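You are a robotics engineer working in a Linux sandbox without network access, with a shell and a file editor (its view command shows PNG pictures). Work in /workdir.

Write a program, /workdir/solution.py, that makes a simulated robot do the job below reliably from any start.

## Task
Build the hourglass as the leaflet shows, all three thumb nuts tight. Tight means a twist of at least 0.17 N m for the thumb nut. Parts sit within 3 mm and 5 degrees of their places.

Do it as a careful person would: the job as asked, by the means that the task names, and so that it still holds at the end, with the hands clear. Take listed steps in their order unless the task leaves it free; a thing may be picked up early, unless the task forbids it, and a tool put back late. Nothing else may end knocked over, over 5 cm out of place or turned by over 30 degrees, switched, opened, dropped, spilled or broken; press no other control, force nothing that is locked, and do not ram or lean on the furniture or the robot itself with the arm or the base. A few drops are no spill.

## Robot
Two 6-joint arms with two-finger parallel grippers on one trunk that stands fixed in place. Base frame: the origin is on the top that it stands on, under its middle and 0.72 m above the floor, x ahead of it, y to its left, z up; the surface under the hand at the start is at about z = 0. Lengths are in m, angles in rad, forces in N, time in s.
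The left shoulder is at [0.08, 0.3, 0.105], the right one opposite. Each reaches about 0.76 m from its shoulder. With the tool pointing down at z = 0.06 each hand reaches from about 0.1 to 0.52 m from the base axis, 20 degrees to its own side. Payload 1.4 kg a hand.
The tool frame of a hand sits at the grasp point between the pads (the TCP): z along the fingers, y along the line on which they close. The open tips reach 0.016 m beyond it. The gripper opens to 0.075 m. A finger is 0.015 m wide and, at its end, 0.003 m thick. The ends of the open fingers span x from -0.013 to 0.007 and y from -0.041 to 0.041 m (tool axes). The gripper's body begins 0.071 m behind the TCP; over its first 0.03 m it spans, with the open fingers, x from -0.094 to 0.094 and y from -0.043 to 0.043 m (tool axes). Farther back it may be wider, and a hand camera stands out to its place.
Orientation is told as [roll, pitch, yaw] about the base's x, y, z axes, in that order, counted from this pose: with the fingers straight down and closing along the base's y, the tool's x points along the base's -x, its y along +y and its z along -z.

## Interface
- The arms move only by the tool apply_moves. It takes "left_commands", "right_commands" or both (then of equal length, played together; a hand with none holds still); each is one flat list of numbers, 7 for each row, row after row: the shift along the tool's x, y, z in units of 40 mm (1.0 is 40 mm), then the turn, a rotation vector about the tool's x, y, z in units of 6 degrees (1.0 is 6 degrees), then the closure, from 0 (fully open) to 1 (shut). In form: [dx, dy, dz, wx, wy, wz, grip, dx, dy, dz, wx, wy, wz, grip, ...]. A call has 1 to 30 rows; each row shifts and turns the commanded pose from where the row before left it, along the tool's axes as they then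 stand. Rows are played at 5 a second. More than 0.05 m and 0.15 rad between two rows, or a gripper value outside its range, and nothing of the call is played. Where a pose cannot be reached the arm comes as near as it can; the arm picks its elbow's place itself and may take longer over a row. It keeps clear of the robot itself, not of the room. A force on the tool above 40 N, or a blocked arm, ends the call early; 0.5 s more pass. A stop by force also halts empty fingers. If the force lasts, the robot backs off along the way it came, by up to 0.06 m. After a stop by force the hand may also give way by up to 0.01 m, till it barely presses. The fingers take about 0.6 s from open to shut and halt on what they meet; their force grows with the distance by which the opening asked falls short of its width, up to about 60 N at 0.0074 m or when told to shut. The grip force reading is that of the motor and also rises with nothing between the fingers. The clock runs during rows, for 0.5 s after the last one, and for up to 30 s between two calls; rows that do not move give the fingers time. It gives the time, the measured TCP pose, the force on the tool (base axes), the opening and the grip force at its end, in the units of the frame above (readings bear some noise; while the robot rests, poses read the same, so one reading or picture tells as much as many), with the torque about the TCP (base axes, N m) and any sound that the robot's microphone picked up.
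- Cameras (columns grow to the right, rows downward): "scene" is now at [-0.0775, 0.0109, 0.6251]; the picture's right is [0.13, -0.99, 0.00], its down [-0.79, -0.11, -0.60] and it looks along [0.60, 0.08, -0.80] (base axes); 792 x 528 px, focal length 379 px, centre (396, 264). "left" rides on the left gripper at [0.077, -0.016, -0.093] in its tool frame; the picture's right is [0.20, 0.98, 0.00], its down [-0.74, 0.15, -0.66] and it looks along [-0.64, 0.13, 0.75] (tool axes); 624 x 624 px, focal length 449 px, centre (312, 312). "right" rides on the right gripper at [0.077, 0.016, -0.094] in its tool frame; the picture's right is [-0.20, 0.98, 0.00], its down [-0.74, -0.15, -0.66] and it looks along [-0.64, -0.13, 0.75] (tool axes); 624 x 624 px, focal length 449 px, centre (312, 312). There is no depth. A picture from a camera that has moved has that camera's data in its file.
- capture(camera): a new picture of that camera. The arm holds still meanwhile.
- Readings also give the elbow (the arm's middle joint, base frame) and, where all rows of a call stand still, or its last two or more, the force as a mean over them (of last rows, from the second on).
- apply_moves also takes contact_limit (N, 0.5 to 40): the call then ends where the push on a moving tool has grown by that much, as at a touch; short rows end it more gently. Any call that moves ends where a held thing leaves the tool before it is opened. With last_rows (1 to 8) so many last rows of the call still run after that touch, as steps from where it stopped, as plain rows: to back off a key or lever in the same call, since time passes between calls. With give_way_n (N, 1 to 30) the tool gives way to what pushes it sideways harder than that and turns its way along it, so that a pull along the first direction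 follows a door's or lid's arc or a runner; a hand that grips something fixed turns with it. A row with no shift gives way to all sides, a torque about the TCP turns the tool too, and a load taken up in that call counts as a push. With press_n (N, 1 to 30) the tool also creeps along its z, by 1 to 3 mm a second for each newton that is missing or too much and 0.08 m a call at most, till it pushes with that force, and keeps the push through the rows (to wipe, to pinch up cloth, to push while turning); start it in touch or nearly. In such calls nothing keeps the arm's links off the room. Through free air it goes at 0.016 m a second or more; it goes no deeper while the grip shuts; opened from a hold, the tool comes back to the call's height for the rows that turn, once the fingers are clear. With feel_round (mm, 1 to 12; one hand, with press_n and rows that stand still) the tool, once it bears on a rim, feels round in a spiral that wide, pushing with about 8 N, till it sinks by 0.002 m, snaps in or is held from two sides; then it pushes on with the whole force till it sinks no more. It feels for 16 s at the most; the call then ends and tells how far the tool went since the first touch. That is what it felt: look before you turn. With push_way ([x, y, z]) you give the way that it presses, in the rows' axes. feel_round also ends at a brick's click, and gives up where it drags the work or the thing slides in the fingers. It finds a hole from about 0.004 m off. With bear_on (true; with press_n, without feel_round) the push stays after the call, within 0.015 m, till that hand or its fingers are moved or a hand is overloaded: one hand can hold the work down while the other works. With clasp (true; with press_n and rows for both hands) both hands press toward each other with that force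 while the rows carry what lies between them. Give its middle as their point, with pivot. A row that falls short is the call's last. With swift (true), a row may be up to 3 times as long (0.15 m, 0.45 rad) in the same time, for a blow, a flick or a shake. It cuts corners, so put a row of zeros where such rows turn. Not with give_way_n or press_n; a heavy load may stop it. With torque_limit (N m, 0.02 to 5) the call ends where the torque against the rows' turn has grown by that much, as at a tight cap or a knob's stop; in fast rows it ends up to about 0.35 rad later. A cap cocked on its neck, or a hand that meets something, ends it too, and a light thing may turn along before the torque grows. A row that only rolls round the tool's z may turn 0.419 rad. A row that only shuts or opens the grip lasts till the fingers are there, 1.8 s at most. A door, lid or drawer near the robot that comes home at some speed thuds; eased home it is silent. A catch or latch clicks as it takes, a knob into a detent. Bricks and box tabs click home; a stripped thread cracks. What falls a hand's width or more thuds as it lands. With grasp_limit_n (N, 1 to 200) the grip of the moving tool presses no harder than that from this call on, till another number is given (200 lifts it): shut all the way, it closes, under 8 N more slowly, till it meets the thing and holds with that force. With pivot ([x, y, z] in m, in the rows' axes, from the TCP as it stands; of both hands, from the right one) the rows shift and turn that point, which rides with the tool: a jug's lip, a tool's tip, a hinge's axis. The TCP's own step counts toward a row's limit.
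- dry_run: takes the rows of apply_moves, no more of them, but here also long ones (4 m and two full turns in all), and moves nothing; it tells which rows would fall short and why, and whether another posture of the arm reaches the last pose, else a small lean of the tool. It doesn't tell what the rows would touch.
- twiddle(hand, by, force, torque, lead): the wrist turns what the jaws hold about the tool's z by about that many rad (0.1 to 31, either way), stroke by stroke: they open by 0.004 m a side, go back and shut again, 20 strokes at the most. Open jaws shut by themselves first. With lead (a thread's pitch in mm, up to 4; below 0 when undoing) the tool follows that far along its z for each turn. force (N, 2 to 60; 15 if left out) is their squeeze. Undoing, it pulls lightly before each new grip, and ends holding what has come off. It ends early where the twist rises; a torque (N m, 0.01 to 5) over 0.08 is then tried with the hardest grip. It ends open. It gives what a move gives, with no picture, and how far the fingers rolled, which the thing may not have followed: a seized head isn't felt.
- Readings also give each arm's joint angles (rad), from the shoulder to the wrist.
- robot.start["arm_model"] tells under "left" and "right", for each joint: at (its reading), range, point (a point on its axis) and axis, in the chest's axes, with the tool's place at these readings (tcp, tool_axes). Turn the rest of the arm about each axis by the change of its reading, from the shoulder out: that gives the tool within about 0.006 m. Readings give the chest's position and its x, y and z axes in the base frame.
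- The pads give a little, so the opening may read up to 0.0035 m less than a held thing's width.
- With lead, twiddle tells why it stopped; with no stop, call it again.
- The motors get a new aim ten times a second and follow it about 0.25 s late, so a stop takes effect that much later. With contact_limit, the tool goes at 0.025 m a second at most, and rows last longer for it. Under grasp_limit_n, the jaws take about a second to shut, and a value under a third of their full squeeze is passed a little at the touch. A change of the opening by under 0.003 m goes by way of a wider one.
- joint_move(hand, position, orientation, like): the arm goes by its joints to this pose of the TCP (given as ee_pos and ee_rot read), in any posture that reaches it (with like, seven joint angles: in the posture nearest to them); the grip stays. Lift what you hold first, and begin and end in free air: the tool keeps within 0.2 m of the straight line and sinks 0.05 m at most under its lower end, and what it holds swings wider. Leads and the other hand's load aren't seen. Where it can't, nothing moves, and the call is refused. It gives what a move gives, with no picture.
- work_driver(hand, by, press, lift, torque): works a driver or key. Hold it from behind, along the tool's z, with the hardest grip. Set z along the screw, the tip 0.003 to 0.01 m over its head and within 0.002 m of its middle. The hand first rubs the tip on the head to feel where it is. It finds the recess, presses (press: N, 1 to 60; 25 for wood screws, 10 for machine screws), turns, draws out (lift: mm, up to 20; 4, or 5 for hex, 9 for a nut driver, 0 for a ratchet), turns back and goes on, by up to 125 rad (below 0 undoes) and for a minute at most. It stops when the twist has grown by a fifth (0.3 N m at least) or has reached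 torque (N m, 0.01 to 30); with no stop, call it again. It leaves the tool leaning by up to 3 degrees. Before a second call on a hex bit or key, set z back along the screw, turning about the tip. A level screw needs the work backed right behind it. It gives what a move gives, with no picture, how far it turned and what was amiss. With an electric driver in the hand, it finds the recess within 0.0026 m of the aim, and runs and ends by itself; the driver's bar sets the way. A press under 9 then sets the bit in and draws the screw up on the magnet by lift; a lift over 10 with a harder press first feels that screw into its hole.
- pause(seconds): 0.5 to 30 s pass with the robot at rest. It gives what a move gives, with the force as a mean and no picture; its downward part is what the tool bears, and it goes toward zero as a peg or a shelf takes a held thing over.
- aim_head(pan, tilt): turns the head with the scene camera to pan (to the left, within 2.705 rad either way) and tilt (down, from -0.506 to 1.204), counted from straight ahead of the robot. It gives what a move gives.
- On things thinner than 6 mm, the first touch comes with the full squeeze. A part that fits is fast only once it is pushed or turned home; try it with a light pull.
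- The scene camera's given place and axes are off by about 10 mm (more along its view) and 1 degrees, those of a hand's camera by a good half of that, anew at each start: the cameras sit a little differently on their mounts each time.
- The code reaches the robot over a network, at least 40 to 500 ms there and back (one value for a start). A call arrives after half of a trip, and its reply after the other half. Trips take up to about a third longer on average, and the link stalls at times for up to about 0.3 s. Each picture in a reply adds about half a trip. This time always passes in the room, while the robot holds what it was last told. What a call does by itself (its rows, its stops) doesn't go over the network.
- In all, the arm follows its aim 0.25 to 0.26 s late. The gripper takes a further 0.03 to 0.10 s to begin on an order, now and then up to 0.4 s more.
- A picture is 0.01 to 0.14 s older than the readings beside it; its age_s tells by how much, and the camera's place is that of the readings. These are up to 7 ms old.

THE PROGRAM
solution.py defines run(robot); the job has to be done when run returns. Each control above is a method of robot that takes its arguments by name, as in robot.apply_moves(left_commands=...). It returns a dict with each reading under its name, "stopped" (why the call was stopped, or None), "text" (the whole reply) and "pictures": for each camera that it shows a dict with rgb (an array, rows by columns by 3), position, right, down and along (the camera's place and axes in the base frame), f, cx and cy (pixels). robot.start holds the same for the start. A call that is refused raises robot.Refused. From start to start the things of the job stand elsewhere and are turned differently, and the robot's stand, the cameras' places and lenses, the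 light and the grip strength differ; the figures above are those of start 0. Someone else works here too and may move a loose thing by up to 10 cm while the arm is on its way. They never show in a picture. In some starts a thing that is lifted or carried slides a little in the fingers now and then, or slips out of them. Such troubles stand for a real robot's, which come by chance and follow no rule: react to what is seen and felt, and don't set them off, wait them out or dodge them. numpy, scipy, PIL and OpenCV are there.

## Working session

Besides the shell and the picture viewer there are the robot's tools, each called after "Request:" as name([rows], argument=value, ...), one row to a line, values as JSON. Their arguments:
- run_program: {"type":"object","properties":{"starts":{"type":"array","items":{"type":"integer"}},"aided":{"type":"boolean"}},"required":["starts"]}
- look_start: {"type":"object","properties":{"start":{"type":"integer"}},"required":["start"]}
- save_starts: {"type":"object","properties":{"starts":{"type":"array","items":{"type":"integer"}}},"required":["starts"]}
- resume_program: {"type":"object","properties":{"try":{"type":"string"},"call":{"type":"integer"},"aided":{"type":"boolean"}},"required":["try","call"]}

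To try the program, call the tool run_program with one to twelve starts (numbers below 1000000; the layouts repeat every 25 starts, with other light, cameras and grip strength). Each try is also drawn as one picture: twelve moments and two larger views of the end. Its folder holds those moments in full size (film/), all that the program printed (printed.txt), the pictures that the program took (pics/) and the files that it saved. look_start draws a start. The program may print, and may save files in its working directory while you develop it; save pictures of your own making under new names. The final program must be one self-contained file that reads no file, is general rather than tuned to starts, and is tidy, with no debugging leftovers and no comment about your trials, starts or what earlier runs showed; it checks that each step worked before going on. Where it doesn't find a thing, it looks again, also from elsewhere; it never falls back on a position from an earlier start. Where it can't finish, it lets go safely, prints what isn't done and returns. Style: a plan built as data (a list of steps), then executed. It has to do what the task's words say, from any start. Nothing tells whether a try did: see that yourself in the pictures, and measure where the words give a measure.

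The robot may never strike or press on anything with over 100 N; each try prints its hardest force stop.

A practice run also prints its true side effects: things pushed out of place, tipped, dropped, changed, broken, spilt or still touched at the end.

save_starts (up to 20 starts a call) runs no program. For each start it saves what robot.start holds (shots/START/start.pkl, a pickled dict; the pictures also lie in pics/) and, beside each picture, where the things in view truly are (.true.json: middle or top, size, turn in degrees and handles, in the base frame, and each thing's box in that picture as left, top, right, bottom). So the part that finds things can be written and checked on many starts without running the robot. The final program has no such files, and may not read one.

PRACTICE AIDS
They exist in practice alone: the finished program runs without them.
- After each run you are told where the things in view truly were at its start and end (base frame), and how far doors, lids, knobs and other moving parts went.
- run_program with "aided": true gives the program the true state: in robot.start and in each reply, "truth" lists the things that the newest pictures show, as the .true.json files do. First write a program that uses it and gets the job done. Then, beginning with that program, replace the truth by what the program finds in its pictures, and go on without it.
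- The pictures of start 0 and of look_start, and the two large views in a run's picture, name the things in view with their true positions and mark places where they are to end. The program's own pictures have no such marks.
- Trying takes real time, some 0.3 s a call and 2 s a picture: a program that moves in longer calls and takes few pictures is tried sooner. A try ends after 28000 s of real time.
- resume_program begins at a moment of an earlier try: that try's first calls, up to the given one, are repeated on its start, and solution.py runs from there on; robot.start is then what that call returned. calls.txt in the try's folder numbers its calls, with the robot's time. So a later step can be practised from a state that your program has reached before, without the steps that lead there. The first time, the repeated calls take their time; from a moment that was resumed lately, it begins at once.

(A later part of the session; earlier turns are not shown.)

```bash
cd /workdir; cat src/85_grasp*
```

```text
# ------------------------------------------------------------------ grasps

SPINS = np.arange(0, 360, 10) * DEG
HOVER = 60 * MM
REGRASP = 6.0   # the cost of setting a part down and taking it again
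HAND_AXES = np.array([hand_axes(azimuth * DEG, tilt * DEG) @ turn(Z, roll * DEG)
                      for azimuth in range(0, 360, 15) for tilt in (12, 22, 32, 45, 60)
                      for roll in range(0, 360, 20)])
SHUT_FINGERS = np.array([[x, y * thickness, z] for y in (-1, 1) for back in (0, 1)
                         for z, least, thickness in np.linspace((16, -7, 3), (-12, -28, 7), 12)
                         for x in [least if back else 7]]) * MM


@dataclass
class Grip:
    """A way to hold a part: the tool's pose in the part's frame, and the jaws' settings."""
    tool: np.ndarray
    width: float
    opening: float
    force: float
    penalty: float
    fits: bool = True   # whether it may serve to fit the part, not just to move it about
    lying_penalty: float = 0.0   # added when the part lies, so that its weight twists the pads


def pinches(width, opening, force, tilts, tip_heights, asides=(0,)):
    """Grips across an upright part, with the fingertips down to some heights (mm, degrees)."""
    grips = []
    for tilt, (rank, height), aside in itertools.product(tilts, enumerate(tip_heights), asides):
        tool = hand_axes(0, tilt * DEG)
        tool[:3, 3] = -tool[:3, :3] @ PAD + [0, aside * MM, 0]
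        tool[2, 3] += height * MM - carry(tool, FINGERTIPS[1].corners)[:, 2].min()
        grips.append(Grip(tool, width * MM, opening * MM, force,
                          0.3 * rank + abs(tilt - 27) / 60))
    return grips


def clasps(width, opening, force, tilts, height, short, fits=True, skews=(0,)):
    """Grips for a lying part, at a height on its axis, with the pads so far short of the axis."""
    return [Grip(shift(z=height * MM) @ hand_axes(0, tilt * DEG) @ turn(Z, askew * DEG)
                 @ shift(*-PAD - short * MM * UP),
                 width * MM, opening * MM, force, 1.5 + abs(askew) / 12, fits)
            for tilt, askew in itertools.product(tilts, skews)]


def nip(slant, askew):
    """A grip with the very fingertips, across or along a nut that is half sunk in the top's hole."""
    along = abs(np.sin(askew * DEG))
    tool = (shift(z=(6 + 3 * along) * MM) @ turn(X, askew * DEG) @ shift(z=0.1 * slant * MM)
            @ hand_axes(0, (90 + slant) * DEG) @ shift(*-PAD - (3.5 + 0.117 * slant) * MM * UP))
    return Grip(tool, 20.5 * MM, 44 * MM, 20, 6 + 3 * along, False)


def in_view(grips):
    """Lets only such grips fit a part as show the hand's camera the rod below it."""
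    depths = np.arange(0, 100, 2) * MM
    for grip in grips:
        rod = carry(inverse(grip.tool @ camera_mount("left")), -np.outer(depths, UP))
        depth = depths[(abs(rod[:, :2]) < 0.67 * rod[:, 2:]).all(1)].max(initial=0)
        grip.fits = depth >= 26 * MM
        grip.penalty += grip.fits * 8 * np.exp(-depth / (20 * MM))
    return grips


GRIPS = {
    CORK: pinches(40, 58, 10, (-30, -22, -15, 0, 12, 20, 27, 34, 40, 45), (2.5,)),
    BULB: ([replace(grip, lying_penalty=15)
            for grip in pinches(24, 46, 36, (20, 27, 35, 45, 60, 75), (142,))]
           + clasps(56, 70, 32, (30, 45, 60, 75, 90, 105, 120, -45, -60, -75, -90), 123, -3, False)
           + clasps(56, 70, 32, (75, 90, 105, 120, 135, -60, -75, -90), 29, -3, False)
           + [grip for height in (123, 29) for grip in clasps(
               56, 70, 32, (60, 75, 90, 105, 120, -60, -75, -90, -105), height, -3, False, (-22, 22))]),
    COLLAR: in_view(pinches(19.6, 40, 35, (-15, 0, 12, 20, 27, 34, 42, 55, 65), (13,))
                    + clasps(19.6, 40, 35, (40, 60, 75, 90, 105, 125), 15, 3)),
    COLUMN: in_view(pinches(16, 38, 48, (20, 27, 35, 45, 55), (32, 44, 58))
                    + pinches(16, 38, 48, (27, 45, 60, 75), (75, 95))
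                    + clasps(16, 38, 48, (45, 60, 75, 90, 105, 125), 36, 4)
                    + clasps(16, 38, 48, (45, 60, 75, 90, 105, 125), 80, 4)),
    TOP: pinches(53, 72, 45, (12, 17, 22, 27, 33), (3,), (41.5, -41.5)),
    NUT: (in_view(pinches(24, 44, 15, (-15, 0, 12, 17, 22, 27, 33, 45, 55), (2,))
                  + clasps(24, 44, 15, (40, 60, 75, 90, 110), 9, 1))
          + clasps(24, 44, 15, (143, -135), 5, 1, False)
          + [nip(slant, askew) for slant in (22, 40) for askew in range(0, 360, 30)]),
}
STROKE_STEP = 5 * DEG
STROKE_GRIPS = pinches(24, 40, 20, (12, 17, 22, 27, 33, 45), (3,))


@dataclass
class Seat:
    """Where a part belongs on the foot, and the ways by which it can be brought there."""
    shape: Shape
    pose: np.ndarray
    ways: list              # each a list of shifts from the seat, ending with none
    entry: float            # the height above the seat at which it must be in line
    slides: bool = False    # whether it may slide down the last stretch by itself
    mate: Shape = None      # the loose part, fitted before, that it must be in line with


@dataclass
class Approach:
    """Postures that lead the hand to a part or a seat."""
    cost: float
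    postures: np.ndarray = None
    spin: float = 0.0
    way: np.ndarray = None


@dataclass
class Pick:
    """Which arm takes which part, and how."""
    cost: float
    arm: Arm = None
    part: Thing = None
    grip: Grip = None
    approach: Approach = None
    margin: float = SCENERY_MARGIN


def cheapest(options):
    return min(options, key=lambda option: option.cost)


def stations(corners, step=20 * MM):
    """Points along a broken line."""
    corners = np.array(corners, float)
    return np.vstack([corners[0]] + [np.linspace(a, b, int(norm(b - a) / step) + 2)[1:]
                                     for a, b in zip(corners, corners[1:])])


def posture_costs(room, tools, reserve=0.0):
    """Postures for tool poses, and a cost that is infinite where they can't be taken.

    The reserve is an angle to keep from the joints' limits for what is not known yet.
    """
    joints, spare = room.arm.solve(tools)
    spare = spare - reserve
    usable = spare > 0.03
    clear = np.zeros(spare.shape)
    if usable.any():
        clear[usable] = room.clearance(joints[usable])
    costs = 8 * np.exp(-np.maximum(clear, 0) / (5 * MM)) + 3 * np.exp(-abs(spare) / 0.1)
    return joints, np.where(usable & (clear > 0.5 * MM), costs, np.inf)


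def room_for_taking(world, arm, part, grip):
    on_top = part.shape is NUT and part.parent is world.foot
    return Room(world, arm, grip.opening, touched=[part], grazed=[world.top] * on_top)


def pick_approaches(world, arm, part, grip):
    """For each spin about the part's axis, the way down to this grip."""
    spins, penalty = SPINS, grip.penalty
    if abs(part.pose[2, 2]) < 0.9:
        spins = heading(part.pose[2]) + np.r_[-30:31:10, 150:211:10] * DEG
        penalty += grip.lying_penalty
    grasps = part.pose @ turn(Z, spins) @ grip.tool
    summit = max(carry(part.pose, solid.corners)[:, 2].max() for solid in part.shape.solids)
    hover = max(HOVER, summit - grasps[0, 2, 3] + 35 * MM)
    room = room_for_taking(world, arm, part, grip)
    joints, costs = posture_costs(room, shift(z=np.linspace(hover, 0, 5)) @ grasps[:, None])
    costs = costs.max(1) + 6 * abs(grasps[:, 2, 1]) + penalty
    if part.shape is NUT and part.parent is world.foot:
        tips = carry(inverse(world.foot.pose) @ grasps, FINGERTIPS[1].corners)[..., 2].min(1)
        costs[tips - grip.opening / 2 * abs(grasps[:, 2, 1]) < TOP_FACE - 0.5 * MM] = np.inf
    return [Approach(*entry) for entry in zip(costs, joints, spins)]


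def seat_approaches(world, arm, part, in_hand, gap, seat, spins, reserve):
    """For each spin about the seat's axis, the best way to bring a held part there."""
    room = Room(world, arm, gap, (part, in_hand), grazed=world.assembly())
    best = [Approach(np.inf)] * len(spins)
    for rank, way in enumerate(seat.ways):
        way = stations(way, 12 * MM if seat.slides else 20 * MM)
        poses = shift(*way.T) @ (seat.pose @ turn(Z, spins))[:, None]
        joints, costs = posture_costs(room, world.foot.pose @ poses @ inverse(in_hand), reserve)
        costs = np.maximum.accumulate(costs, 1) + 0.2 * (rank > 0)
        threaded = seat.entry - min(22 * MM, 0.6 * part.shape.height)
        may_stop = way[:, 2] < threaded if seat.slides else norm(way) < 1e-9
        costs = np.where(may_stop, costs + way[:, 2] / (25 * MM), np.inf)
        for i, end in enumerate(costs.argmin(1)):
            if costs[i, end] < best[i].cost:
                best[i] = Approach(costs[i, end], joints[i, :end + 1], spins[i], way[:end + 1])
    return best


def seat_spins(shape):
    return np.arange(3) * 120 * DEG if shape is TOP else SPINS


def fitting_costs(world, arm, part, grip, seat):
    """For each spin about the seat's axis, how hard it is to fit a part held by this grip."""
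    if not grip.fits:
        return np.full(len(SPINS), np.inf)
    landings = seat_approaches(world, arm, part, inverse(grip.tool), grip.width + 8 * MM, seat,
                               SPINS, 0.03)
    return np.array([landing.cost for landing in landings])


class Places:
    """Free places on the table, where a part can be set down to be taken in another way."""

    def __init__(self, world, part):
        self.world, self.part, shape = world, part, part.shape
        bench = Solid([[x + aside, y - aside, z] for x, y, _ in world.bench + [world.foot.middle]
                       for z in (-1, 1) for aside in (-0.02, 0.02)])
        spots = np.array(list(itertools.product(np.arange(0, 0.6, 0.02),
                                                np.arange(-0.7, 0.7, 0.02), [0])))
        reach = np.min([norm(spots - arm.base) for arm in world.arms.values()], 0)
        spots = spots[(bench.distance(spots) < 0.02) & (reach > 0.2) & (reach < 0.5)]
        balls = np.vstack([HEAD_POLE] + [balls_of(thing.shape, thing.pose)
                                         for thing in world.found() if thing is not part])
        room = (norm(spots[:, None, :2] - balls[:, :2]) - balls[:, 3]).min(1) - shape.radius
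        chosen = []
        for i in np.argsort(-room):
            if room[i] > 25 * MM and (norm(spots[chosen] - spots[i]) > 0.07).all():
                chosen.append(i)
        rests = [np.eye(4)]
        if shape not in (CORK, TOP):
            # A nut taken from its dome can't be turned quite on its side; it tips the rest.
            tilt = (99 if shape is NUT else 90) * DEG
            rests += [shift(z=shape.radius) @ turn(Z, yaw) @ turn(Y, tilt)
                      @ shift(z=-shape.height / 2) for yaw in np.arange(0, 360, 30) * DEG]
        places = [(shift(*spots[i]) @ rest, 3 * np.exp(-room[i] / 0.05) + lean(rest))
                  for i, rest in itertools.product(chosen[:16], rests)]
        if part.taken_from is not None and lean(part.taken_from) < 5 * DEG:
            places.append((part.taken_from, 3.0))
        self.poses = np.reshape([pose @ turn(Z, SPINS[::2]) for pose, _ in places],
                                (-1, len(SPINS) // 2, 4, 4))
        self.penalties = np.array([penalty for _, penalty in places])

    def reaching(self, arm, in_hand, gap):
        """For each place and spin, the cost of holding the part there."""
        room = Room(self.world, arm, gap, (self.part, in_hand), touched=[self.part])
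        tools = self.poses @ inverse(in_hand)
        level = abs(tools[..., 2, 1]) < 0.25
        costs = np.full(level.shape, np.inf)
        costs[level] = posture_costs(room, shift(z=[0, HOVER]) @ tools[level][:, None])[1].max(1)
        return costs + self.penalties[:, None]

    def onward(self, seat):
        """What it costs to get the part to the seat from each (arm, grip), and from each place."""
        holds = list(itertools.product(self.world.arms.values(), GRIPS[seat.shape]))
        lying = self.poses[:, 0, 2, 2] < 0.9
        table = np.array([self.reaching(arm, inverse(grip.tool), grip.opening).min(1)
                          + grip.penalty + lying * grip.lying_penalty for arm, grip in holds])
        from_holds = direct = np.array([fitting_costs(self.world, arm, self.part, grip, seat).min()
                                        for arm, grip in holds])
        for _ in range(3):
            from_places = (table + from_holds[:, None]).min(0) + REGRASP
            from_holds = np.minimum(direct, (table + from_places).min(1, initial=np.inf))
        return from_holds, from_places


def choose_pick(world, parts, seat, by_table=False):
    """The pick that serves best for both taking and fitting, maybe by way of the table."""
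    best = Pick(np.inf)
    onward = Places(world, parts[0]).onward(seat)[0] if by_table else None
    for i, (arm, grip) in enumerate(itertools.product(world.arms.values(), GRIPS[seat.shape])):
        picks = [(part, pick) for part in parts if norm(part.middle - arm.base) < 0.8
                 and (grip.fits or by_table)
                 for pick in pick_approaches(world, arm, part, grip) if pick.cost < best.cost]
        if not picks:
            continue
        costs = onward[[i]] if by_table else fitting_costs(world, arm, picks[0][0], grip, seat)
        for part, pick in picks:
            fitting = costs
            if seat.shape is TOP and not by_table:
                fitting = costs[abs(wrap(SPINS - pick.spin, 120 * DEG)) < 5 * DEG]
            best = cheapest([best, Pick(pick.cost + fitting.min(), arm, part, grip, pick,
                                        world.scenery_margin)])
    return best


def choose_push(world, shape, start, goal, touched, gap=0.0):
    """The best way for a fingertip, or the shut pair, to push a round part along its floor.

    Gives the cost, the arm, and the tool's pose when it touches the part at the start.
    """
    way = unit((goal - start) * [1, 1, 0])
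    tips = carry(HAND_AXES, SHUT_FINGERS)
    heights = tips[..., 2] - tips[..., 2].min(1, keepdims=True)
    ahead = tips @ way
    low = np.where(heights < 7.5 * MM, ahead, -1)
    weights = np.exp((low - low.max(1, keepdims=True)) / (0.7 * MM))[..., None]
    front = (weights * tips).sum(1) / weights.sum(1)
    tools = HAND_AXES.copy()
    tools[:, :3, 3] = start - shape.radius * way - front
    tools[:, 2, 3] = start[2] + 2 * MM - tips[..., 2].min(1)
    tools = tools[np.where(heights < shape.height + 2 * MM, ahead, -1).max(1) < low.max(1) + MM]
    steps = stations([-8 * MM * way, (goal - start) * [1, 1, 0]], 40 * MM)
    if gap:
        tools = np.vstack([tools[side * tools[:, 2, 1] > -0.01] @ shift(y=side * (gap / 2 + MM))
                           for side in (1, -1)])
    options = []
    for arm in world.arms.values():
        room = Room(world, arm, gap, touched=touched, grazed=[world.foot])
        joints, costs = posture_costs(room, shift(*steps.T) @ tools[:, None])
        costs = costs.max(1) - 2 * np.exp(-sweep(joints[:, 0], arm.joints) / 0.05)
        above = arm.solve(shift(*over_start(shape, way)) @ tools)[0]
        costs[arm.guard_gaps(above - arm.errors[0]) < MM] = np.inf
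        options.append((costs.min(), arm, tools[costs.argmin()]))
    return min(options, key=lambda option: option[0])


def over_start(shape, way):
    """The shift from where a push begins to where the fingers come down for it."""
    return (shape.height + 6 * MM) * UP - 14 * MM * way


def choose_shove(world, part):
    """Where to push a part that lies too tight for taking, and with what gap; or None."""
    start, was, best, least = part.pose[:3, 3], part.local, None, np.inf
    balls = Room(world, world.arms["left"], 0.0, touched=[part]).balls["tip"]
    for gap, way in itertools.product((0.0, FULL_GAP), circle(18)):
        for length in np.arange(1, 5) * 35 * MM:
            goal = start + length * way
            path = stations([start, goal], 5 * MM) + 10 * MM * UP
            room = (norm(path[:, None] - balls[:, :3]) - balls[:, 3]).min()
            cost = choose_push(world, part.shape, start, goal, [part], gap)[0]
            cost += (length + gap) / (70 * MM)
            if cost >= least or room < part.shape.radius or goal[0] < -25 * MM:
                break
            part.local = shift(*length * way) @ was
            cost += min(pick.cost for arm in world.arms.values() for grip in GRIPS[part.shape]
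                        for pick in pick_approaches(world, arm, part, grip))
            part.local = was
            if cost < least:
                best, least = (goal, gap), cost
    return best


def choose_press(world):
    """The arm and the tool's pose for putting the shut fingertips on the bulb's upper end."""
    tips = carry(HAND_AXES, SHUT_FINGERS)
    heights = tips[..., 2] - tips[..., 2].min(1, keepdims=True)
    within = (heights < 10 * MM)[..., None]
    middles = (np.where(within, tips, 1).min(1) + np.where(within, tips, -1).max(1)) / 2
    tools = HAND_AXES.copy()
    tools[:, :3, 3] = world.top.middle - middles
    tools[:, 2, 3] = (world.bulb.pose @ shift(z=BULB.height))[2, 3] - tips[..., 2].min(1)
    options = []
    for arm in world.arms.values():
        room = Room(world, arm, 0.0, touched=[world.top], grazed=world.all_of(CORK) + [world.bulb])
        costs = posture_costs(room, shift(z=np.array([30 * MM, 0])) @ tools[:, None])[1].max(1)
        costs += 4 * lean(tools @ POINT_DOWN) + 3 * abs(tools[:, 2, 1])
        options.append((costs.min(), arm, tools[costs.argmin()]))
    cost, arm, tool = min(options, key=lambda option: option[0])
    if np.isinf(cost):
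        raise Trouble("the fingers can't get at the bulb")
    return arm, tool


def choose_stroke(world, nut):
    """The arm, the grip and the spins, from first to last, that turn a nut farthest clockwise."""
    best, most = None, 15 * DEG
    for arm, grip in itertools.product(world.arms.values(), STROKE_GRIPS):
        room = Room(world, arm, grip.opening, touched=[nut], grazed=[world.top])
        spins = heading(nut.middle - arm.base) + np.arange(18, -19, -1) * STROKE_STEP
        tools = shift(*nut.pose[:3, 3]) @ turn(Z, spins) @ grip.tool
        costs = posture_costs(room, shift(z=np.array([0, 12 * MM])) @ tools[:, None], 0.02)[1]
        free = costs.max(1) < 4.5
        for fits, run in itertools.groupby(range(len(spins)), free.item):
            run = spins[list(run)]
            if fits and run[0] - run[-1] - 4 * grip.penalty ** 2 > most:
                best, most = (arm, grip, run), run[0] - run[-1] - 4 * grip.penalty ** 2
    if best is None:
        raise Trouble("the hand has no room to turn the thumb nut")
    return best


def from_above(shape, x, y, z, entry, slides=False, mate=None):
    """A seat that is reached straight down from over the rods."""
    way = [(0, 0, ROD_TOP + 14 * MM - z), (0, 0, 0)]
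    return Seat(shape, shift(x, y, z), [way], entry, slides, mate)


def between_rods(shape, z, entry, mate=None):
    """A seat in the foot's recess, reached from above or through a gap between the rods."""
    seat = from_above(shape, 0, 0, z, entry, mate=mate)
    low = entry + 14 * MM
    seat.ways += [[(*-2 * rod, low), (0, 0, low), (0, 0, 0)] for rod in RODS]
    return seat


def in_gap(rod):
    """A place for a cork ring on the foot, in the gap opposite a rod."""
    ways = [[(*-out * rod, up * MM), (0, 0, 12 * MM), (0, 0, 0)]
            for out, up in ((0.6, 30), (0.8, 14), (0, 55))]
    return Seat(CORK, shift(*-1.08 * rod, FOOT_HEIGHT), ways, 0.0)


def on_rod(shape, rod, z):
    return from_above(shape, *RODS[rod], z, ROD_TOP - z, shape is not NUT)
```

```bash
cd /workdir; cat src/92_skills*
```

```text
# ------------------------------------------------------------------ skills

LINE_UP_GAP = 4.5 * MM
# Where to aim when a part has not gone on, along and across the camera's view.
SECOND_TRIES = np.array([(0, 0), (0, 0), (0, 0), (0.8, 0), (-0.8, 0), (0, 0.8), (0, -0.8),
                         (1.8, 0), (-1.8, 0), (3, 0), (-3, 0)]) * MM
TIGHT = 0.17   # N m
PITCH, NUT_TURNS = 1 * MM, 6.3
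LIGHT_GRIP, HARD_GRIP = 20, 58   # N
CRAMPED = 4.0   # the cost of a pick with some 3 mm of room


class Builder:
    """The skills that the steps of the plan call on."""

    def __init__(self, robot):
        self.world = World(robot)
        self.movers = {side: Mover(self.world, arm) for side, arm in self.world.arms.items()}
        self.scout = Scout(self.world, self.movers)
        self.grip = None

    def holder(self):
        return next((mover for mover in self.movers.values() if mover.arm.held), None)

    def lift_hands(self, _):
        self.scout.lift_hands()

    def survey(self, _):
        self.scout.survey()

    # Taking hold

    def fetch(self, seat):
        """Ends with a part in a hand, held so that it can be fitted; gives that hand's mover."""
        for _ in range(5):
            mover = self.holder() or self.pick_up(seat)
            if self.grip.fits and np.isfinite(self.landing(mover, seat).cost):
                return mover
            self.grip.penalty += self.grip.fits
            places = Places(self.world, mover.arm.held)
            self.set_down(mover, places, places.onward(seat)[1])
        raise Trouble(f"the {seat.shape.name} can't be brought into a grip that serves")

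    def spare_parts(self, shape):
        """The parts to choose from; one that lies amiss on the foot comes before all others."""
        world = self.world
        if not world.loose(shape):
            self.scout.search(shape)
        self.clear_doubts(shape)
        return [part for part in world.loose(shape) if part.parent is world.foot] or world.loose(shape)

    def clear_doubts(self, shape):
        for part in self.world.all_of(shape):
            if shape is NUT and part.found and part.doubtful and not self.holder():
                self.scout.study(part)

    def pick_up(self, seat):
        world, parts = self.world, self.spare_parts(seat.shape)
        pick = self.best_pick(parts, seat)
        if pick.approach is None or pick.approach.cost > pick.grip.penalty + CRAMPED:
            if self.shove(pick.part or parts[0]):
                pick = self.best_pick(self.spare_parts(seat.shape), seat)
        if np.isfinite(pick.cost):
            mover = self.movers[pick.arm.side]
            self.scout.ready(mover)
            with world.keeping_from_scenery(pick.margin):
                self.take(mover, pick.part, pick.grip, pick.approach)
            return mover
        place, eyes = parts[0].middle, []
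        for _ in range(2):
            self.scout.view(self.scout.nearest(place), place, 0.25, parts[0], eyes)
            self.scout.comb(SEARCH_ORDER)
        parts[0].doubtful = True
        raise Trouble(f"no {seat.shape.name} can be taken as it lies")

    def best_pick(self, parts, seat):
        for margin, by_table in itertools.product((SCENERY_MARGIN, 0.0, -10 * MM), (False, True)):
            with self.world.keeping_from_scenery(margin):
                pick = choose_pick(self.world, parts, seat, by_table)
            if np.isfinite(pick.cost):
                break
        return pick

    def shove(self, part):
        """Pushes a small part out of a tight spot by an arm's base; gives whether it did."""
        world, start = self.world, part.pose[:3, 3]
        by_base = min(norm(start - base) for base in BASES.values()) < 0.14
        if not by_base or part.shape.height > 30 * MM or lean(part.pose) > 20 * DEG:
            return False
        chosen = choose_shove(world, part)
        if chosen is None:
            return False
        goal, gap = chosen
        for _ in range(8):
            left = norm((goal - part.pose[:3, 3])[:2])
            mover, moved = self.push(part, goal, min(left, 20 * MM), 0.0, gap)
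            part.put(world.base, shift(*moved) @ part.pose, doubt(6, 0.1, 0.1, 6))
            world.look(mover.arm.side)
            if left < 26 * MM or not world.sees(part):
                break
        mover.withdraw()
        self.scout.view(mover, part.middle, 0.25, part)
        self.sight(mover, part)
        return True

    def take(self, mover, part, grip, approach):
        world, arm = self.world, mover.arm
        if not part.found:
            raise Trouble(f"the {part.shape.name} was not where it had been seen")
        mover.travel(approach.postures[0], grip.opening)
        tool = turn(Z, approach.spin) @ grip.tool
        for height in (18 * MM, 0.0):
            self.sight(mover, part)
            room = room_for_taking(world, arm, part, grip)
            way = shift(z=np.linspace(height + 20 * MM, 0, 4)) @ part.pose @ tool
            postures, spare = arm.solve(way)
            if (spare.min() < 0 or room.clearance(postures).min() < -2 * MM
                    or norm((way[0, :3, 3] - arm.pose[:3, 3])[:2]) > 15 * MM):
                raise Trouble(f"the {part.shape.name} lies otherwise than it seemed")
            goal = shift(z=height) @ part.pose @ tool
            mover.glide(shift(z=1.5 * MM) @ goal, GENTLE if height else SLOW)
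            mover.settle(goal, goal[:3, 3], tolerance(2.5, 2 + height / 4, 5, 8))
        world.look(arm.side, [part])
        goal = part.pose @ tool
        mover.settle(goal, goal[:3, 3], tolerance(1.6, 1.2, 4, 6))
        mover.shut(grip.force)
        if abs(arm.gap - grip.width) > 5 * MM:
            mover.open_to(grip.opening)
            part.loosen(3 * part.leeway())
            part.doubtful = True
            raise Trouble(f"the fingers did not close on the {part.shape.name}")
        lift = 40 * MM
        if part.parent is world.foot and part.shape in (COLLAR, COLUMN, TOP):
            lift = ROD_TOP + 12 * MM - part.local[2, 3]
        if part.parent is world.base:
            part.taken_from = part.pose
        self.note_hold(arm, part, inverse(tool))
        self.grip = grip
        mover.glide(shift(z=lift) @ arm.pose, GENTLE / 2)
        self.check_hold(mover)

    @staticmethod
    def note_hold(arm, part, meant):
        """The jaws have centred the part between them and squared it to their pads."""
        part.attach(arm)
        part.loosen(part.leeway() * [0.5, 12, 0.5, 4, 0.7, 4])
        square = np.r_[0, 0, 0, unit(cross(part.local[:3, 2], np.eye(3)[Y]))]
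        centred = twist_about(PAD - part.local[:3, 3])[Y]
        part.measure(arm, meant, np.outer(square, square) / DEG ** 2
                     + np.outer(centred, centred) / (0.5 * MM) ** 2)
        arm.held = part

    def sight(self, mover, part):
        """Makes sure with the hand's camera that a loose part is still there."""
        world = self.world
        world.look(mover.arm.side)
        if not world.sees(part):
            back = mover.arm.joints
            self.scout.view(mover, part.middle, 0.25, part)
            if world.sees(part):
                mover.travel(back)
        if not world.sees(part):
            place = part.middle
            world.forget(part)
            self.scout.comb([part.shape], [part.shape], around=place)
            if not part.found:
                mover.withdraw()
                self.scout.search(part.shape, place)
            raise Trouble(f"the {part.shape.name} was not where it had been seen")
        self.scout.comb(SEARCH_ORDER)

    def has_slipped(self, arm):
        return arm.held and not self.grip.width / 2 + 2 * MM < arm.gap < self.grip.width + 7 * MM

    def check_hold(self, mover, others=None):
        """Makes sure that the part is still in the fingers, and sees how it sits in them."""
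        arm, part = mover.arm, mover.arm.held
        if self.has_slipped(arm):
            raise Trouble(f"the {part.shape.name} has slipped out of the fingers")
        part.loosen(0.1 * part.leeway())
        sightings = part.sightings
        for eye in self.scout.eyes():
            self.world.look(eye, others and [*others, part])
        if part.sightings == sightings:
            part.loosen(part.leeway() * [2, 2, 2, 2, 8, 2])
            self.scout.glance(part.middle)
            self.world.look(arm.side, [part])
        if part.sightings == sightings and part.misses > 5 and self.grip.fits:
            self.grip = replace(self.grip, fits=False)
            raise Trouble(f"the {part.shape.name} can't be made out in the fingers")

    def set_down(self, mover, places, onward=0.0):
        """Puts the held part on the table, at the place from which it is best to go on."""
        world, arm, part = self.world, mover.arm, mover.arm.held
        costs = places.reaching(arm, part.local, self.grip.opening) + np.reshape(onward, (-1, 1))
        if np.isinf(costs.min(initial=np.inf)):
            raise Trouble(f"there is no place to set the {part.shape.name} down")
        place = places.poses[np.unravel_index(costs.argmin(), costs.shape)]
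        mover.travel(arm.solve(shift(z=HOVER) @ place @ inverse(part.local))[0])
        for height in (10 * MM, 0.0):
            self.check_hold(mover)
            goal = shift(z=height) @ place @ inverse(part.local)
            mover.glide(shift(z=2 * MM) @ goal, GENTLE / 2)
            mover.settle(goal, place[:3, 3], tolerance(6, 1 + height / 4, 2, 20))
        mover.open_to(self.grip.opening)
        arm.held = None
        place[:2, 3] = part.pose[:2, 3]
        part.put(world.base, place, doubt(4, 0.3, 8 if part.shape is NUT else 0.3, 6))
        part.doubtful = True
        mover.withdraw()
        self.scout.view(mover, part.middle, 0.25, part)
        self.sight(mover, part)

    def empty_hands(self):
        mover = self.holder()
        if mover:
            self.set_down(mover, Places(self.world, mover.arm.held))

    # Putting in place

    def place_of(self, seat):
        """The seat's pose, in line with the part that it mates with."""
        pose = self.world.foot.pose @ seat.pose
        for mate in self.world.assembly():
            if mate.shape is seat.mate:
                pose[:2, 3] = (mate.pose @ shift(z=mate.shape.height))[:2, 3]
        return pose

    def resting_place(self, seat):
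        """Where to aim a part at last, so as to use its play.

        The upper ring is pushed toward the rods' middle, and the top toward that ring.
        """
        pose = seat.pose.copy()
        if seat.mate is BULB:
            off = (self.world.bulb.local @ shift(z=BULB.height))[:2, 3]
            pose[:2, 3] = -unit(off) * min(norm(off), 1.5 * MM)
        elif seat.shape is TOP:
            off = self.upper_ring().local[:2, 3]
            pose[:2, 3] = unit(off) * min(norm(off), 1.2 * MM)
        return self.world.foot.pose @ pose

    def upper_ring(self):
        return max(self.world.all_of(CORK), key=lambda ring: ring.middle[2])

    def landing(self, mover, seat):
        arm, part = mover.arm, mover.arm.held
        return cheapest(seat_approaches(self.world, arm, part, part.local, arm.gap + 8 * MM, seat,
                                        seat_spins(part.shape), -0.02))

    def bring(self, mover, seat):
        """Carries the held part to the seat and lowers it there."""
        world, part = self.world, mover.arm.held
        approach, foot_was = self.landing(mover, seat), world.foot.pose
        mover.travel(approach.postures[0])
        self.check_hold(mover)
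        if not world.sees_assembly():
            self.scout.glance(world.foot.middle)
        moved = (world.foot.pose - foot_was) @ seat.pose
        if world.foot.misses and not world.sees_assembly() or norm(moved[:3, 3]) > 8 * MM:
            self.scout.comb([FOOT])
            raise Trouble("the foot is not where it had been seen")

        def tools(way, place):
            shifts = shift(*world.foot.pose[:3, :3] @ np.reshape(way, (-1, 3)).T)
            return shifts @ place @ turn(Z, approach.spin) @ inverse(part.local)

        over = seat.entry + LINE_UP_GAP
        before = approach.way[approach.way[:, 2] > over + 3 * MM]
        mover.glide(tools(np.vstack([before, UP * (over + MM)]), self.place_of(seat)), GENTLE / 2)
        if seat.entry:
            self.enter(mover, seat, approach.spin)
            self.scout.make_way(mover)
        if seat.shape is NUT:
            return
        end, place = approach.way[-1] + UP * MM, self.resting_place(seat)
        if not seat.slides and seat.entry:
            goal = tools(UP * self.height_over(part, seat), place)[0]
            mover.settle(goal, part.pose[:3, 3], tolerance(0.7, 2, 2, 20), nudges=3)
        if self.height_over(part, seat) > end[2] + 1.5 * MM:
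            mover.glide(tools(end, place), GENTLE / 2, free=False)

    def height_over(self, part, seat):
        return (part.pose - self.place_of(seat))[2, 3]

    def enter(self, mover, seat, spin):
        """Lines the part up over its rod or hole and dips it, until it goes on."""
        arm, part = mover.arm, mover.arm.held

        def sink(depth, pace):
            """Lowers it by the shoulder alone; gives how far it is below the entry."""
            way = self.height_over(part, seat) - seat.entry + depth
            mover.follow(arm.joints + [[0, way / fall, 0, 0, 0, 0]], pace, free=False)
            return seat.entry - self.height_over(part, seat)

        enough, creep = (3.5 * MM, 0.12) if seat.shape is NUT else (6 * MM, 0.0)
        for tries, aside in enumerate(SECOND_TRIES):
            if tries == (0 if seat.shape in (COLUMN, TOP) else 1):
                self.scout.watch(mover, self.place_of(seat)[:3, 3] + UP * seat.entry)
                part.loosen(part.leeway())
            fall = self.line_up(mover, seat, spin, aside)
            for depth, least in np.array([(6, 1.0), (10, 3.0), (13, 6.0)]) * MM:
                sunk = sink(depth, SLOW / 2)
                part.loosen(part.leeway() * [0.1, 0.1, 0.2, 0.1, 0.35, 0.1])
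                LOG('dip', aside, depth, sunk, mover.lag())
                deep = enough + creep * (depth - 6 * MM)
                if sunk > deep and self.is_on(mover, seat, enough - 1.5 * MM):
                    if not seat.mate:
                        self.note_threaded(part, seat)
                    return
                if not least < sunk < deep:
                    break
            sink(-LINE_UP_GAP - MM, SLOW)
            mover.refresh()
        raise Trouble(f"the {part.shape.name} doesn't go on")

    def is_on(self, mover, seat, depth):
        """Looks whether the held part has gone on so deep, and not slid in the fingers or past."""
        self.check_hold(mover, self.world.assembly())
        off = (mover.arm.held.pose - self.place_of(seat))[:3, 3]
        LOG('is_on', off * 1000, (seat.entry - off[2]) * 1000)
        return off[2] < seat.entry - depth and norm(off[:2]) < 4 * MM

    def note_threaded(self, part, seat):
        """A part on its rods can't be far from their line."""
< truncated lines 326-347 >
...       return -arc[2]
            tool = goal @ inverse(part.local)
            if lean(inverse(goal) @ part.pose) > 3 * DEG and arm.solve(shift(z=2 * MM) @ tool)[1] > 0:
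                mover.glide(shift(z=2 * MM) @ tool, SLOW)
            mover.settle(tool, goal[:3, 3], scale)

    def release(self, mover, seat):
        """Lets the part go where it is; it should come to rest on the seat."""
        world, part = self.world, mover.arm.held
        mover.open_to(min(self.grip.width + 12 * MM, self.grip.opening))
        self.suppose_seated(mover.arm, seat)
        mover.withdraw()
        return part

    def suppose_seated(self, arm, seat):
        """The part has left the hand over the seat."""
        part, foot = arm.held, self.world.foot
        was, arm.held = part.pose_in(foot), None
        rest = turn(Z, heading(was[:3, 0]))
        rest[:3, 3] = *was[:2, 3], NUT_START if seat.shape is NUT else seat.pose[2, 3]
        threaded = seat.shape in (COLLAR, COLUMN, TOP, NUT)
        if threaded:
            rest[:2, 3] = seat.pose[:2, 3]
        part.put(foot, rest, doubt(0.7 if threaded else 1.2, 1.5, 1.2, 1))
        part.let_go_at = was if seat.slides else None

    def locate(self, part, seat=None):
        """Looks at a part on the foot; from elsewhere too, unless it is seen on its seat."""
        world, mover = self.world, self.scout.nearest(part.middle)
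        eyes, seen = [mover.arm.camera.pose[:3, 3]], False
        world.look(mover.arm.side)
        for tries_left in reversed(range(4)):
            seen |= world.sees(part)
            if seen and (seat is None or self.sits(part, seat)):
                return
            if tries_left:
                self.scout.view(mover, part.middle, 0.2, part, eyes)
        if seen:
            if part.shape is NUT:
                part.fitted, part.doubtful = False, True
            raise Trouble(f"the {part.shape.name} doesn't sit right")
        if part.fitted and part.misses < 2:
            raise Trouble(f"the {part.shape.name} is hidden from view")
        if part.let_go_at is not None and not part.fitted:
            part.put(world.foot, part.let_go_at, doubt(1.5, 6, 7))
            part.let_go_at = None
            return self.locate(part, seat)
        place = part.middle
        world.forget(part)
        self.scout.search(part.shape, place)
        raise Trouble(f"the {part.shape.name} has not stayed in its place")

    @staticmethod
    def sits(part, seat):
        off = twist_to(part.local, seat.pose)
        aside, above, askew = (6, 8.5, 12) if part.shape is NUT else (3.5, 2.5, 4)
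        return (norm(off[:2]) < aside * MM and -2.5 * MM < off[2] < above * MM
                and lean(part.local) < askew * DEG)

    def occupant(self, seat):
        """The part that is thought to be on the seat, if any."""
        self.clear_doubts(seat.shape)
        return next((part for part in self.world.all_of(seat.shape)
                     if part.found and part.parent is self.world.foot and self.sits(part, seat)), None)

    def fit(self, seat):
        """Fetches a part, puts it on its seat and checks it there."""
        part = self.occupant(seat)
        if part is None:
            mover = self.fetch(seat)
            self.bring(mover, seat)
            part = self.release(mover, seat)
        self.empty_hands()
        self.locate(part, seat)
        part.fitted = True
        return part

    # The cork ring in the recess

    def slide_in(self, seat):
        """Sets a cork ring down on the foot and slides it into the recess.

        The hand is too wide to hold the ring over the recess, between the rods.
        """
        world = self.world
        ring = next((cork for cork in world.loose(CORK) if cork.parent is world.foot), None)
        if ring is None:
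            gap = min((in_gap(rod) for rod in RODS), key=self.cost_of_gap)
            mover = self.fetch(gap)
            self.bring(mover, gap)
            ring = self.release(mover, gap)
        for _ in range(8):
            self.locate(ring)
            if self.sits(ring, seat):
                ring.fitted = True
                return
            self.push_ring(ring, self.place_of(seat)[:3, 3])
        raise Trouble("the cork ring doesn't drop into the recess")

    def cost_of_gap(self, gap):
        """How hard it is to set a cork ring down in this gap and to push it on from there."""
        world, mover = self.world, self.holder()
        cost = choose_push(world, CORK, self.place_of(gap)[:3, 3], world.foot.middle, [world.foot])[0]
        if mover:
            return cost + min(self.landing(mover, gap).cost, 50)
        return cost + min(choose_pick(world, self.spare_parts(CORK), gap).cost, 50)

    def push_ring(self, ring, goal):
        """Pushes a ring on the foot a stretch toward the goal."""
        foot, left = self.world.foot, norm((goal - ring.pose[:3, 3])[:2])
        length = left + 4 * MM if left < 20 * MM else min(left - 12 * MM, 21 * MM)
        moved = self.push(ring, goal, length, FOOT_HEIGHT, 0.0)[1]
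        rest, left = shift(*moved) @ ring.pose, left - norm(moved)
        rest[2, 3] = RECESS_FLOOR + 2 * MM if left < 4 * MM else FOOT_HEIGHT
        ring.put(foot, inverse(foot.pose) @ shift(*rest[:3, 3]),
                 doubt(2.5, 2.5, 4) if left < 8 * MM else doubt(2.5, 0.3, 0.3))

    def push(self, part, goal, length, floor, gap):
        """Pushes a part so far toward a goal; gives the mover, and the part's likely shift."""
        world, start = self.world, np.r_[part.pose[:2, 3], floor]
        cost, arm, tool = choose_push(world, part.shape, start, goal, [part], gap)
        if np.isinf(cost):
            raise Trouble(f"the fingers can't get behind the {part.shape.name}")
        mover, way = self.movers[arm.side], unit((goal - start) * [1, 1, 0])
        self.scout.ready(mover)
        behind = shift(*-4 * MM * way) @ tool
        off = twist_to(behind, arm.pose)
        if norm(off[:3]) > 15 * MM or norm(off[3:]) > 0.15:
            mover.withdraw()
            mover.travel(arm.solve(shift(*over_start(part.shape, way)) @ tool)[0], gap)
            world.look(arm.side)
            tool = shift(*(part.pose[:3, 3] - start) * [1, 1, 0]) @ tool
            behind = shift(*-4 * MM * way) @ tool
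        mover.glide(shift(z=MM) @ behind, SLOW)
        mover.settle(behind, behind[:3, 3], tolerance(1.0, 1.0, 4, 4))
        mover.glide(shift(*length * way) @ tool, SLOW / 2)
        moved = np.clip(dot((arm.pose - tool)[:3, 3], way), 0, norm((goal - start)[:2]))
        mover.glide(shift(*-4 * MM * way) @ arm.pose, SLOW)
        return mover, moved * way

    # The marble top

    def cover(self, seat):
        """Puts the top on the rods, and makes sure that it doesn't hang on the upper cork ring."""
        top = self.world.top
        if not (top.found and top.parent is self.world.foot and self.height_over(top, seat) < 8 * MM):
            for part in self.upper_ring(), self.world.bulb:
                part.loosen(2 * part.leeway())
            mover = self.fetch(seat)
            self.bring(mover, seat)
            self.release(mover, seat)
        for _ in range(3):
            self.locate(top)
            if self.height_over(top, seat) < 2.5 * MM and lean(top.local) < 1.5 * DEG:
                break
            self.wiggle_bulb()
        else:
            self.take_off(top, seat)
        self.locate(top, seat)
        top.fitted = True

    def wiggle_bulb(self):
        """Stirs the bulb by its nub, through the hole in the top, to work the ring into its recess."""
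        world = self.world
        arm, tool = choose_press(world)
        mover = self.movers[arm.side]
        self.scout.ready(mover)
        mover.travel(arm.solve(shift(z=30 * MM) @ tool)[0], 0.0)
        world.look(arm.side, world.assembly() + [world.top])
        arm, tool = choose_press(world)
        above = shift(z=14 * MM) @ tool
        mover.glide(above, SLOW)
        mover.settle(above, above[:3, 3], tolerance(1.2, 3, 4, 8))
        circles = np.vstack([circle(8) * 5 * MM, circle(8) * 8 * MM, 0 * UP]) - 8 * MM * UP
        mover.glide([shift(z=-8 * MM) @ tool, *shift(*circles.T) @ tool, shift(z=30 * MM) @ tool],
                    SLOW, free=False)
        for part in [world.top, self.upper_ring(), world.bulb]:
            part.loosen(2 * part.leeway())

    def take_off(self, top, seat):
        """Lifts the top off again, if it still doesn't lie flat."""
        self.locate(top)
        if not self.sits(top, seat) or lean(top.local) > 2.5 * DEG:
            self.pick_up(seat)
            raise Trouble("the marble top hangs on the cork ring")

    # The thumb nuts

    def screw_on(self, seat):
        """Sets a thumb nut on its rod and turns it down with a light grip, which then slips.

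        The turns are counted, and the count is held to the height at which the nut is seen.
        """
        nut = self.fit(seat)
        left = min(self.turns_left(nut) + 1.5, NUT_TURNS)
        for mover, tools in self.holds(nut, seat, LIGHT_GRIP, turns=9):
            before = mover.arm.pose
            stopped = self.wring(mover, tools, FAST, torque_limit=0.22)
            turned = abs(twist_to(mover.arm.pose, before)[5]) / (2 * np.pi)
            left = max(left - turned, self.turns_left(nut) - 2)
            if left < 0 or stopped and self.turns_left(nut) < 2.5:
                break
        self.leave(nut, seat)
        if self.turns_left(nut) > 3.5:
            raise Trouble("the thumb nut doesn't go down its rod")

    @staticmethod
    def turns_left(nut):
        return (nut.local[2, 3] - NUT_LEVEL) / PITCH

    def tighten(self, seat):
        """Turns a nut with a hard grip, a little at a time, until it is well over tight.

        Either the motors read such a twist for several steps, or the hourglass begins
        to turn on the table, which takes about 0.3 N m.
        """
        world, nut = self.world, self.occupant(seat) or self.fit(seat)
        foot_was, excess = world.foot.pose, 0.0
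        for mover, tools in self.holds(nut, seat, HARD_GRIP, turns=3):
            for tool in tools[1::2]:
                self.wring(mover, tool, SLOW / 2)
                excess = max(0.0, excess + mover.twist() - TIGHT)
                world.foot.loosen(twist_about((world.foot.pose - nut.pose)[:3, 3]) * doubt(0.5, 0, 0, 2))
                world.look(mover.arm.side, [world.top] + world.assembly())
                LOG('tight', mover.twist(), excess, np.degrees(twist_to(world.foot.pose, foot_was)[5]), mover.lag() * STIFFNESS)
                if excess > 0.25 or twist_to(world.foot.pose, foot_was)[5] < -4 * DEG:
                    return self.leave(nut, seat)
        raise Trouble("the thumb nut doesn't come to a stop")

    def holds(self, nut, seat, force, turns):
        """Takes a new hold of a nut for each stroke.

        Yields the mover, and the tool's poses that turn the nut clockwise from there.
        """
        world = self.world
        arm, grip, spins = choose_stroke(world, nut)
        mover = self.movers[arm.side]
        self.scout.ready(mover)

        def tools(spins, lift=0.0):
            place = (world.foot.pose @ seat.pose)[:2, 3]
            level = max(nut.pose[2, 3] - 2 * MM, NUT_LEVEL)
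            return shift(*place, level + lift) @ turn(Z, spins) @ grip.tool

        postures, spare = arm.solve(tools(spins, 30 * MM))
        mover.travel(postures[(spare + 0.1 * spins).argmax()], grip.opening)
        for _ in range(int(turns * 2 * np.pi / (spins[0] - spins[-1]))):
            turned = wrap(spins[0] - heading(arm.pose[:3, 1]) + np.pi / 2 - 2) + 2
            mover.refresh()
            mover.glide([*tools(spins[0] - np.linspace(turned, 0, 12)[1:-1], 4 * MM),
                         tools(spins[0], MM)], FAST)
            nut.loosen(doubt(0.1, 0.4))
            world.foot.loosen(0.3 * world.foot.leeway())
            world.look(arm.side, [world.foot, world.top, nut])
            if world.top.misses > 1:
                raise Trouble("the hourglass is not where it had been seen")
            mover.settle(tools(spins[0]), nut.middle, tolerance(1.7, 2, 4, 8))
            mover.shut(force)
            if abs(arm.gap - grip.width) > 4 * MM:
                mover.open_to(grip.opening)
                nut.doubtful = True
                raise Trouble("the fingers did not close on the thumb nut")
            yield mover, tools(spins[1:], -0.5 * MM)
            LOG('stroke', nut.local[2, 3], mover.twist(), arm.gap)
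            mover.open_to(grip.opening)

    @staticmethod
    def wring(mover, tools, pace, **options):
        """Turns the hand on a nut; gives whether the nut has stopped it."""
        try:
            mover.glide(tools, pace, free=False, **options)
        except Stopped as stop:
            if "torque" not in str(stop) and "left the tool" not in str(stop):
                raise
            return "torque" in str(stop)
        return False

    def leave(self, nut, seat):
        self.scout.at_work.open_to(STROKE_GRIPS[0].opening)
        self.scout.at_work.withdraw()
        self.locate(nut, seat)

    # When something has gone wrong

    def recover(self, seat):
        """Gets the hands out of the way, and finds what has slipped from them or been moved."""
        world, lost = self.world, None
        for mover in self.movers.values():
            arm, part = mover.arm, mover.arm.held
            over_seat = part and world.foot.found and norm(
                (part.pose - self.place_of(seat))[:2, 3]) < 4 * MM
            if self.has_slipped(arm) and over_seat:
                self.suppose_seated(arm, seat)
            elif self.has_slipped(arm):
                arm.held, lost = None, (part.shape, part.middle)
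                world.forget(part)
            elif over_seat and self.height_over(part, seat) < seat.entry + 10 * MM:
                rise = seat.entry + 12 * MM - self.height_over(part, seat)
                mover.glide(shift(z=rise) @ arm.pose, SLOW, free=False)
            if not arm.held and mover.closure == 1:
                mover.open_to(arm.gap + 14 * MM)
            if mover not in self.scout.parked:
                mover.withdraw()
        if self.scout.at_work:
            self.scout.make_way(self.scout.at_work)
        if lost:
            self.scout.search(*lost)
        if self.scout.calibrated and not world.foot.found:
            self.scout.search(FOOT)
        elif self.scout.calibrated and (world.foot.misses or world.top.fitted and world.top.misses):
            self.scout.view(self.scout.at_work, world.foot.middle, 0.3, world.foot)
            self.scout.glance(world.foot.middle)

    def let_go(self):
        """Sets down what is held and folds the arms away."""
        with contextlib.suppress(Trouble):
            self.empty_hands()
        for mover in self.movers.values():
            with contextlib.suppress(Trouble):
                self.scout.park(mover)
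```

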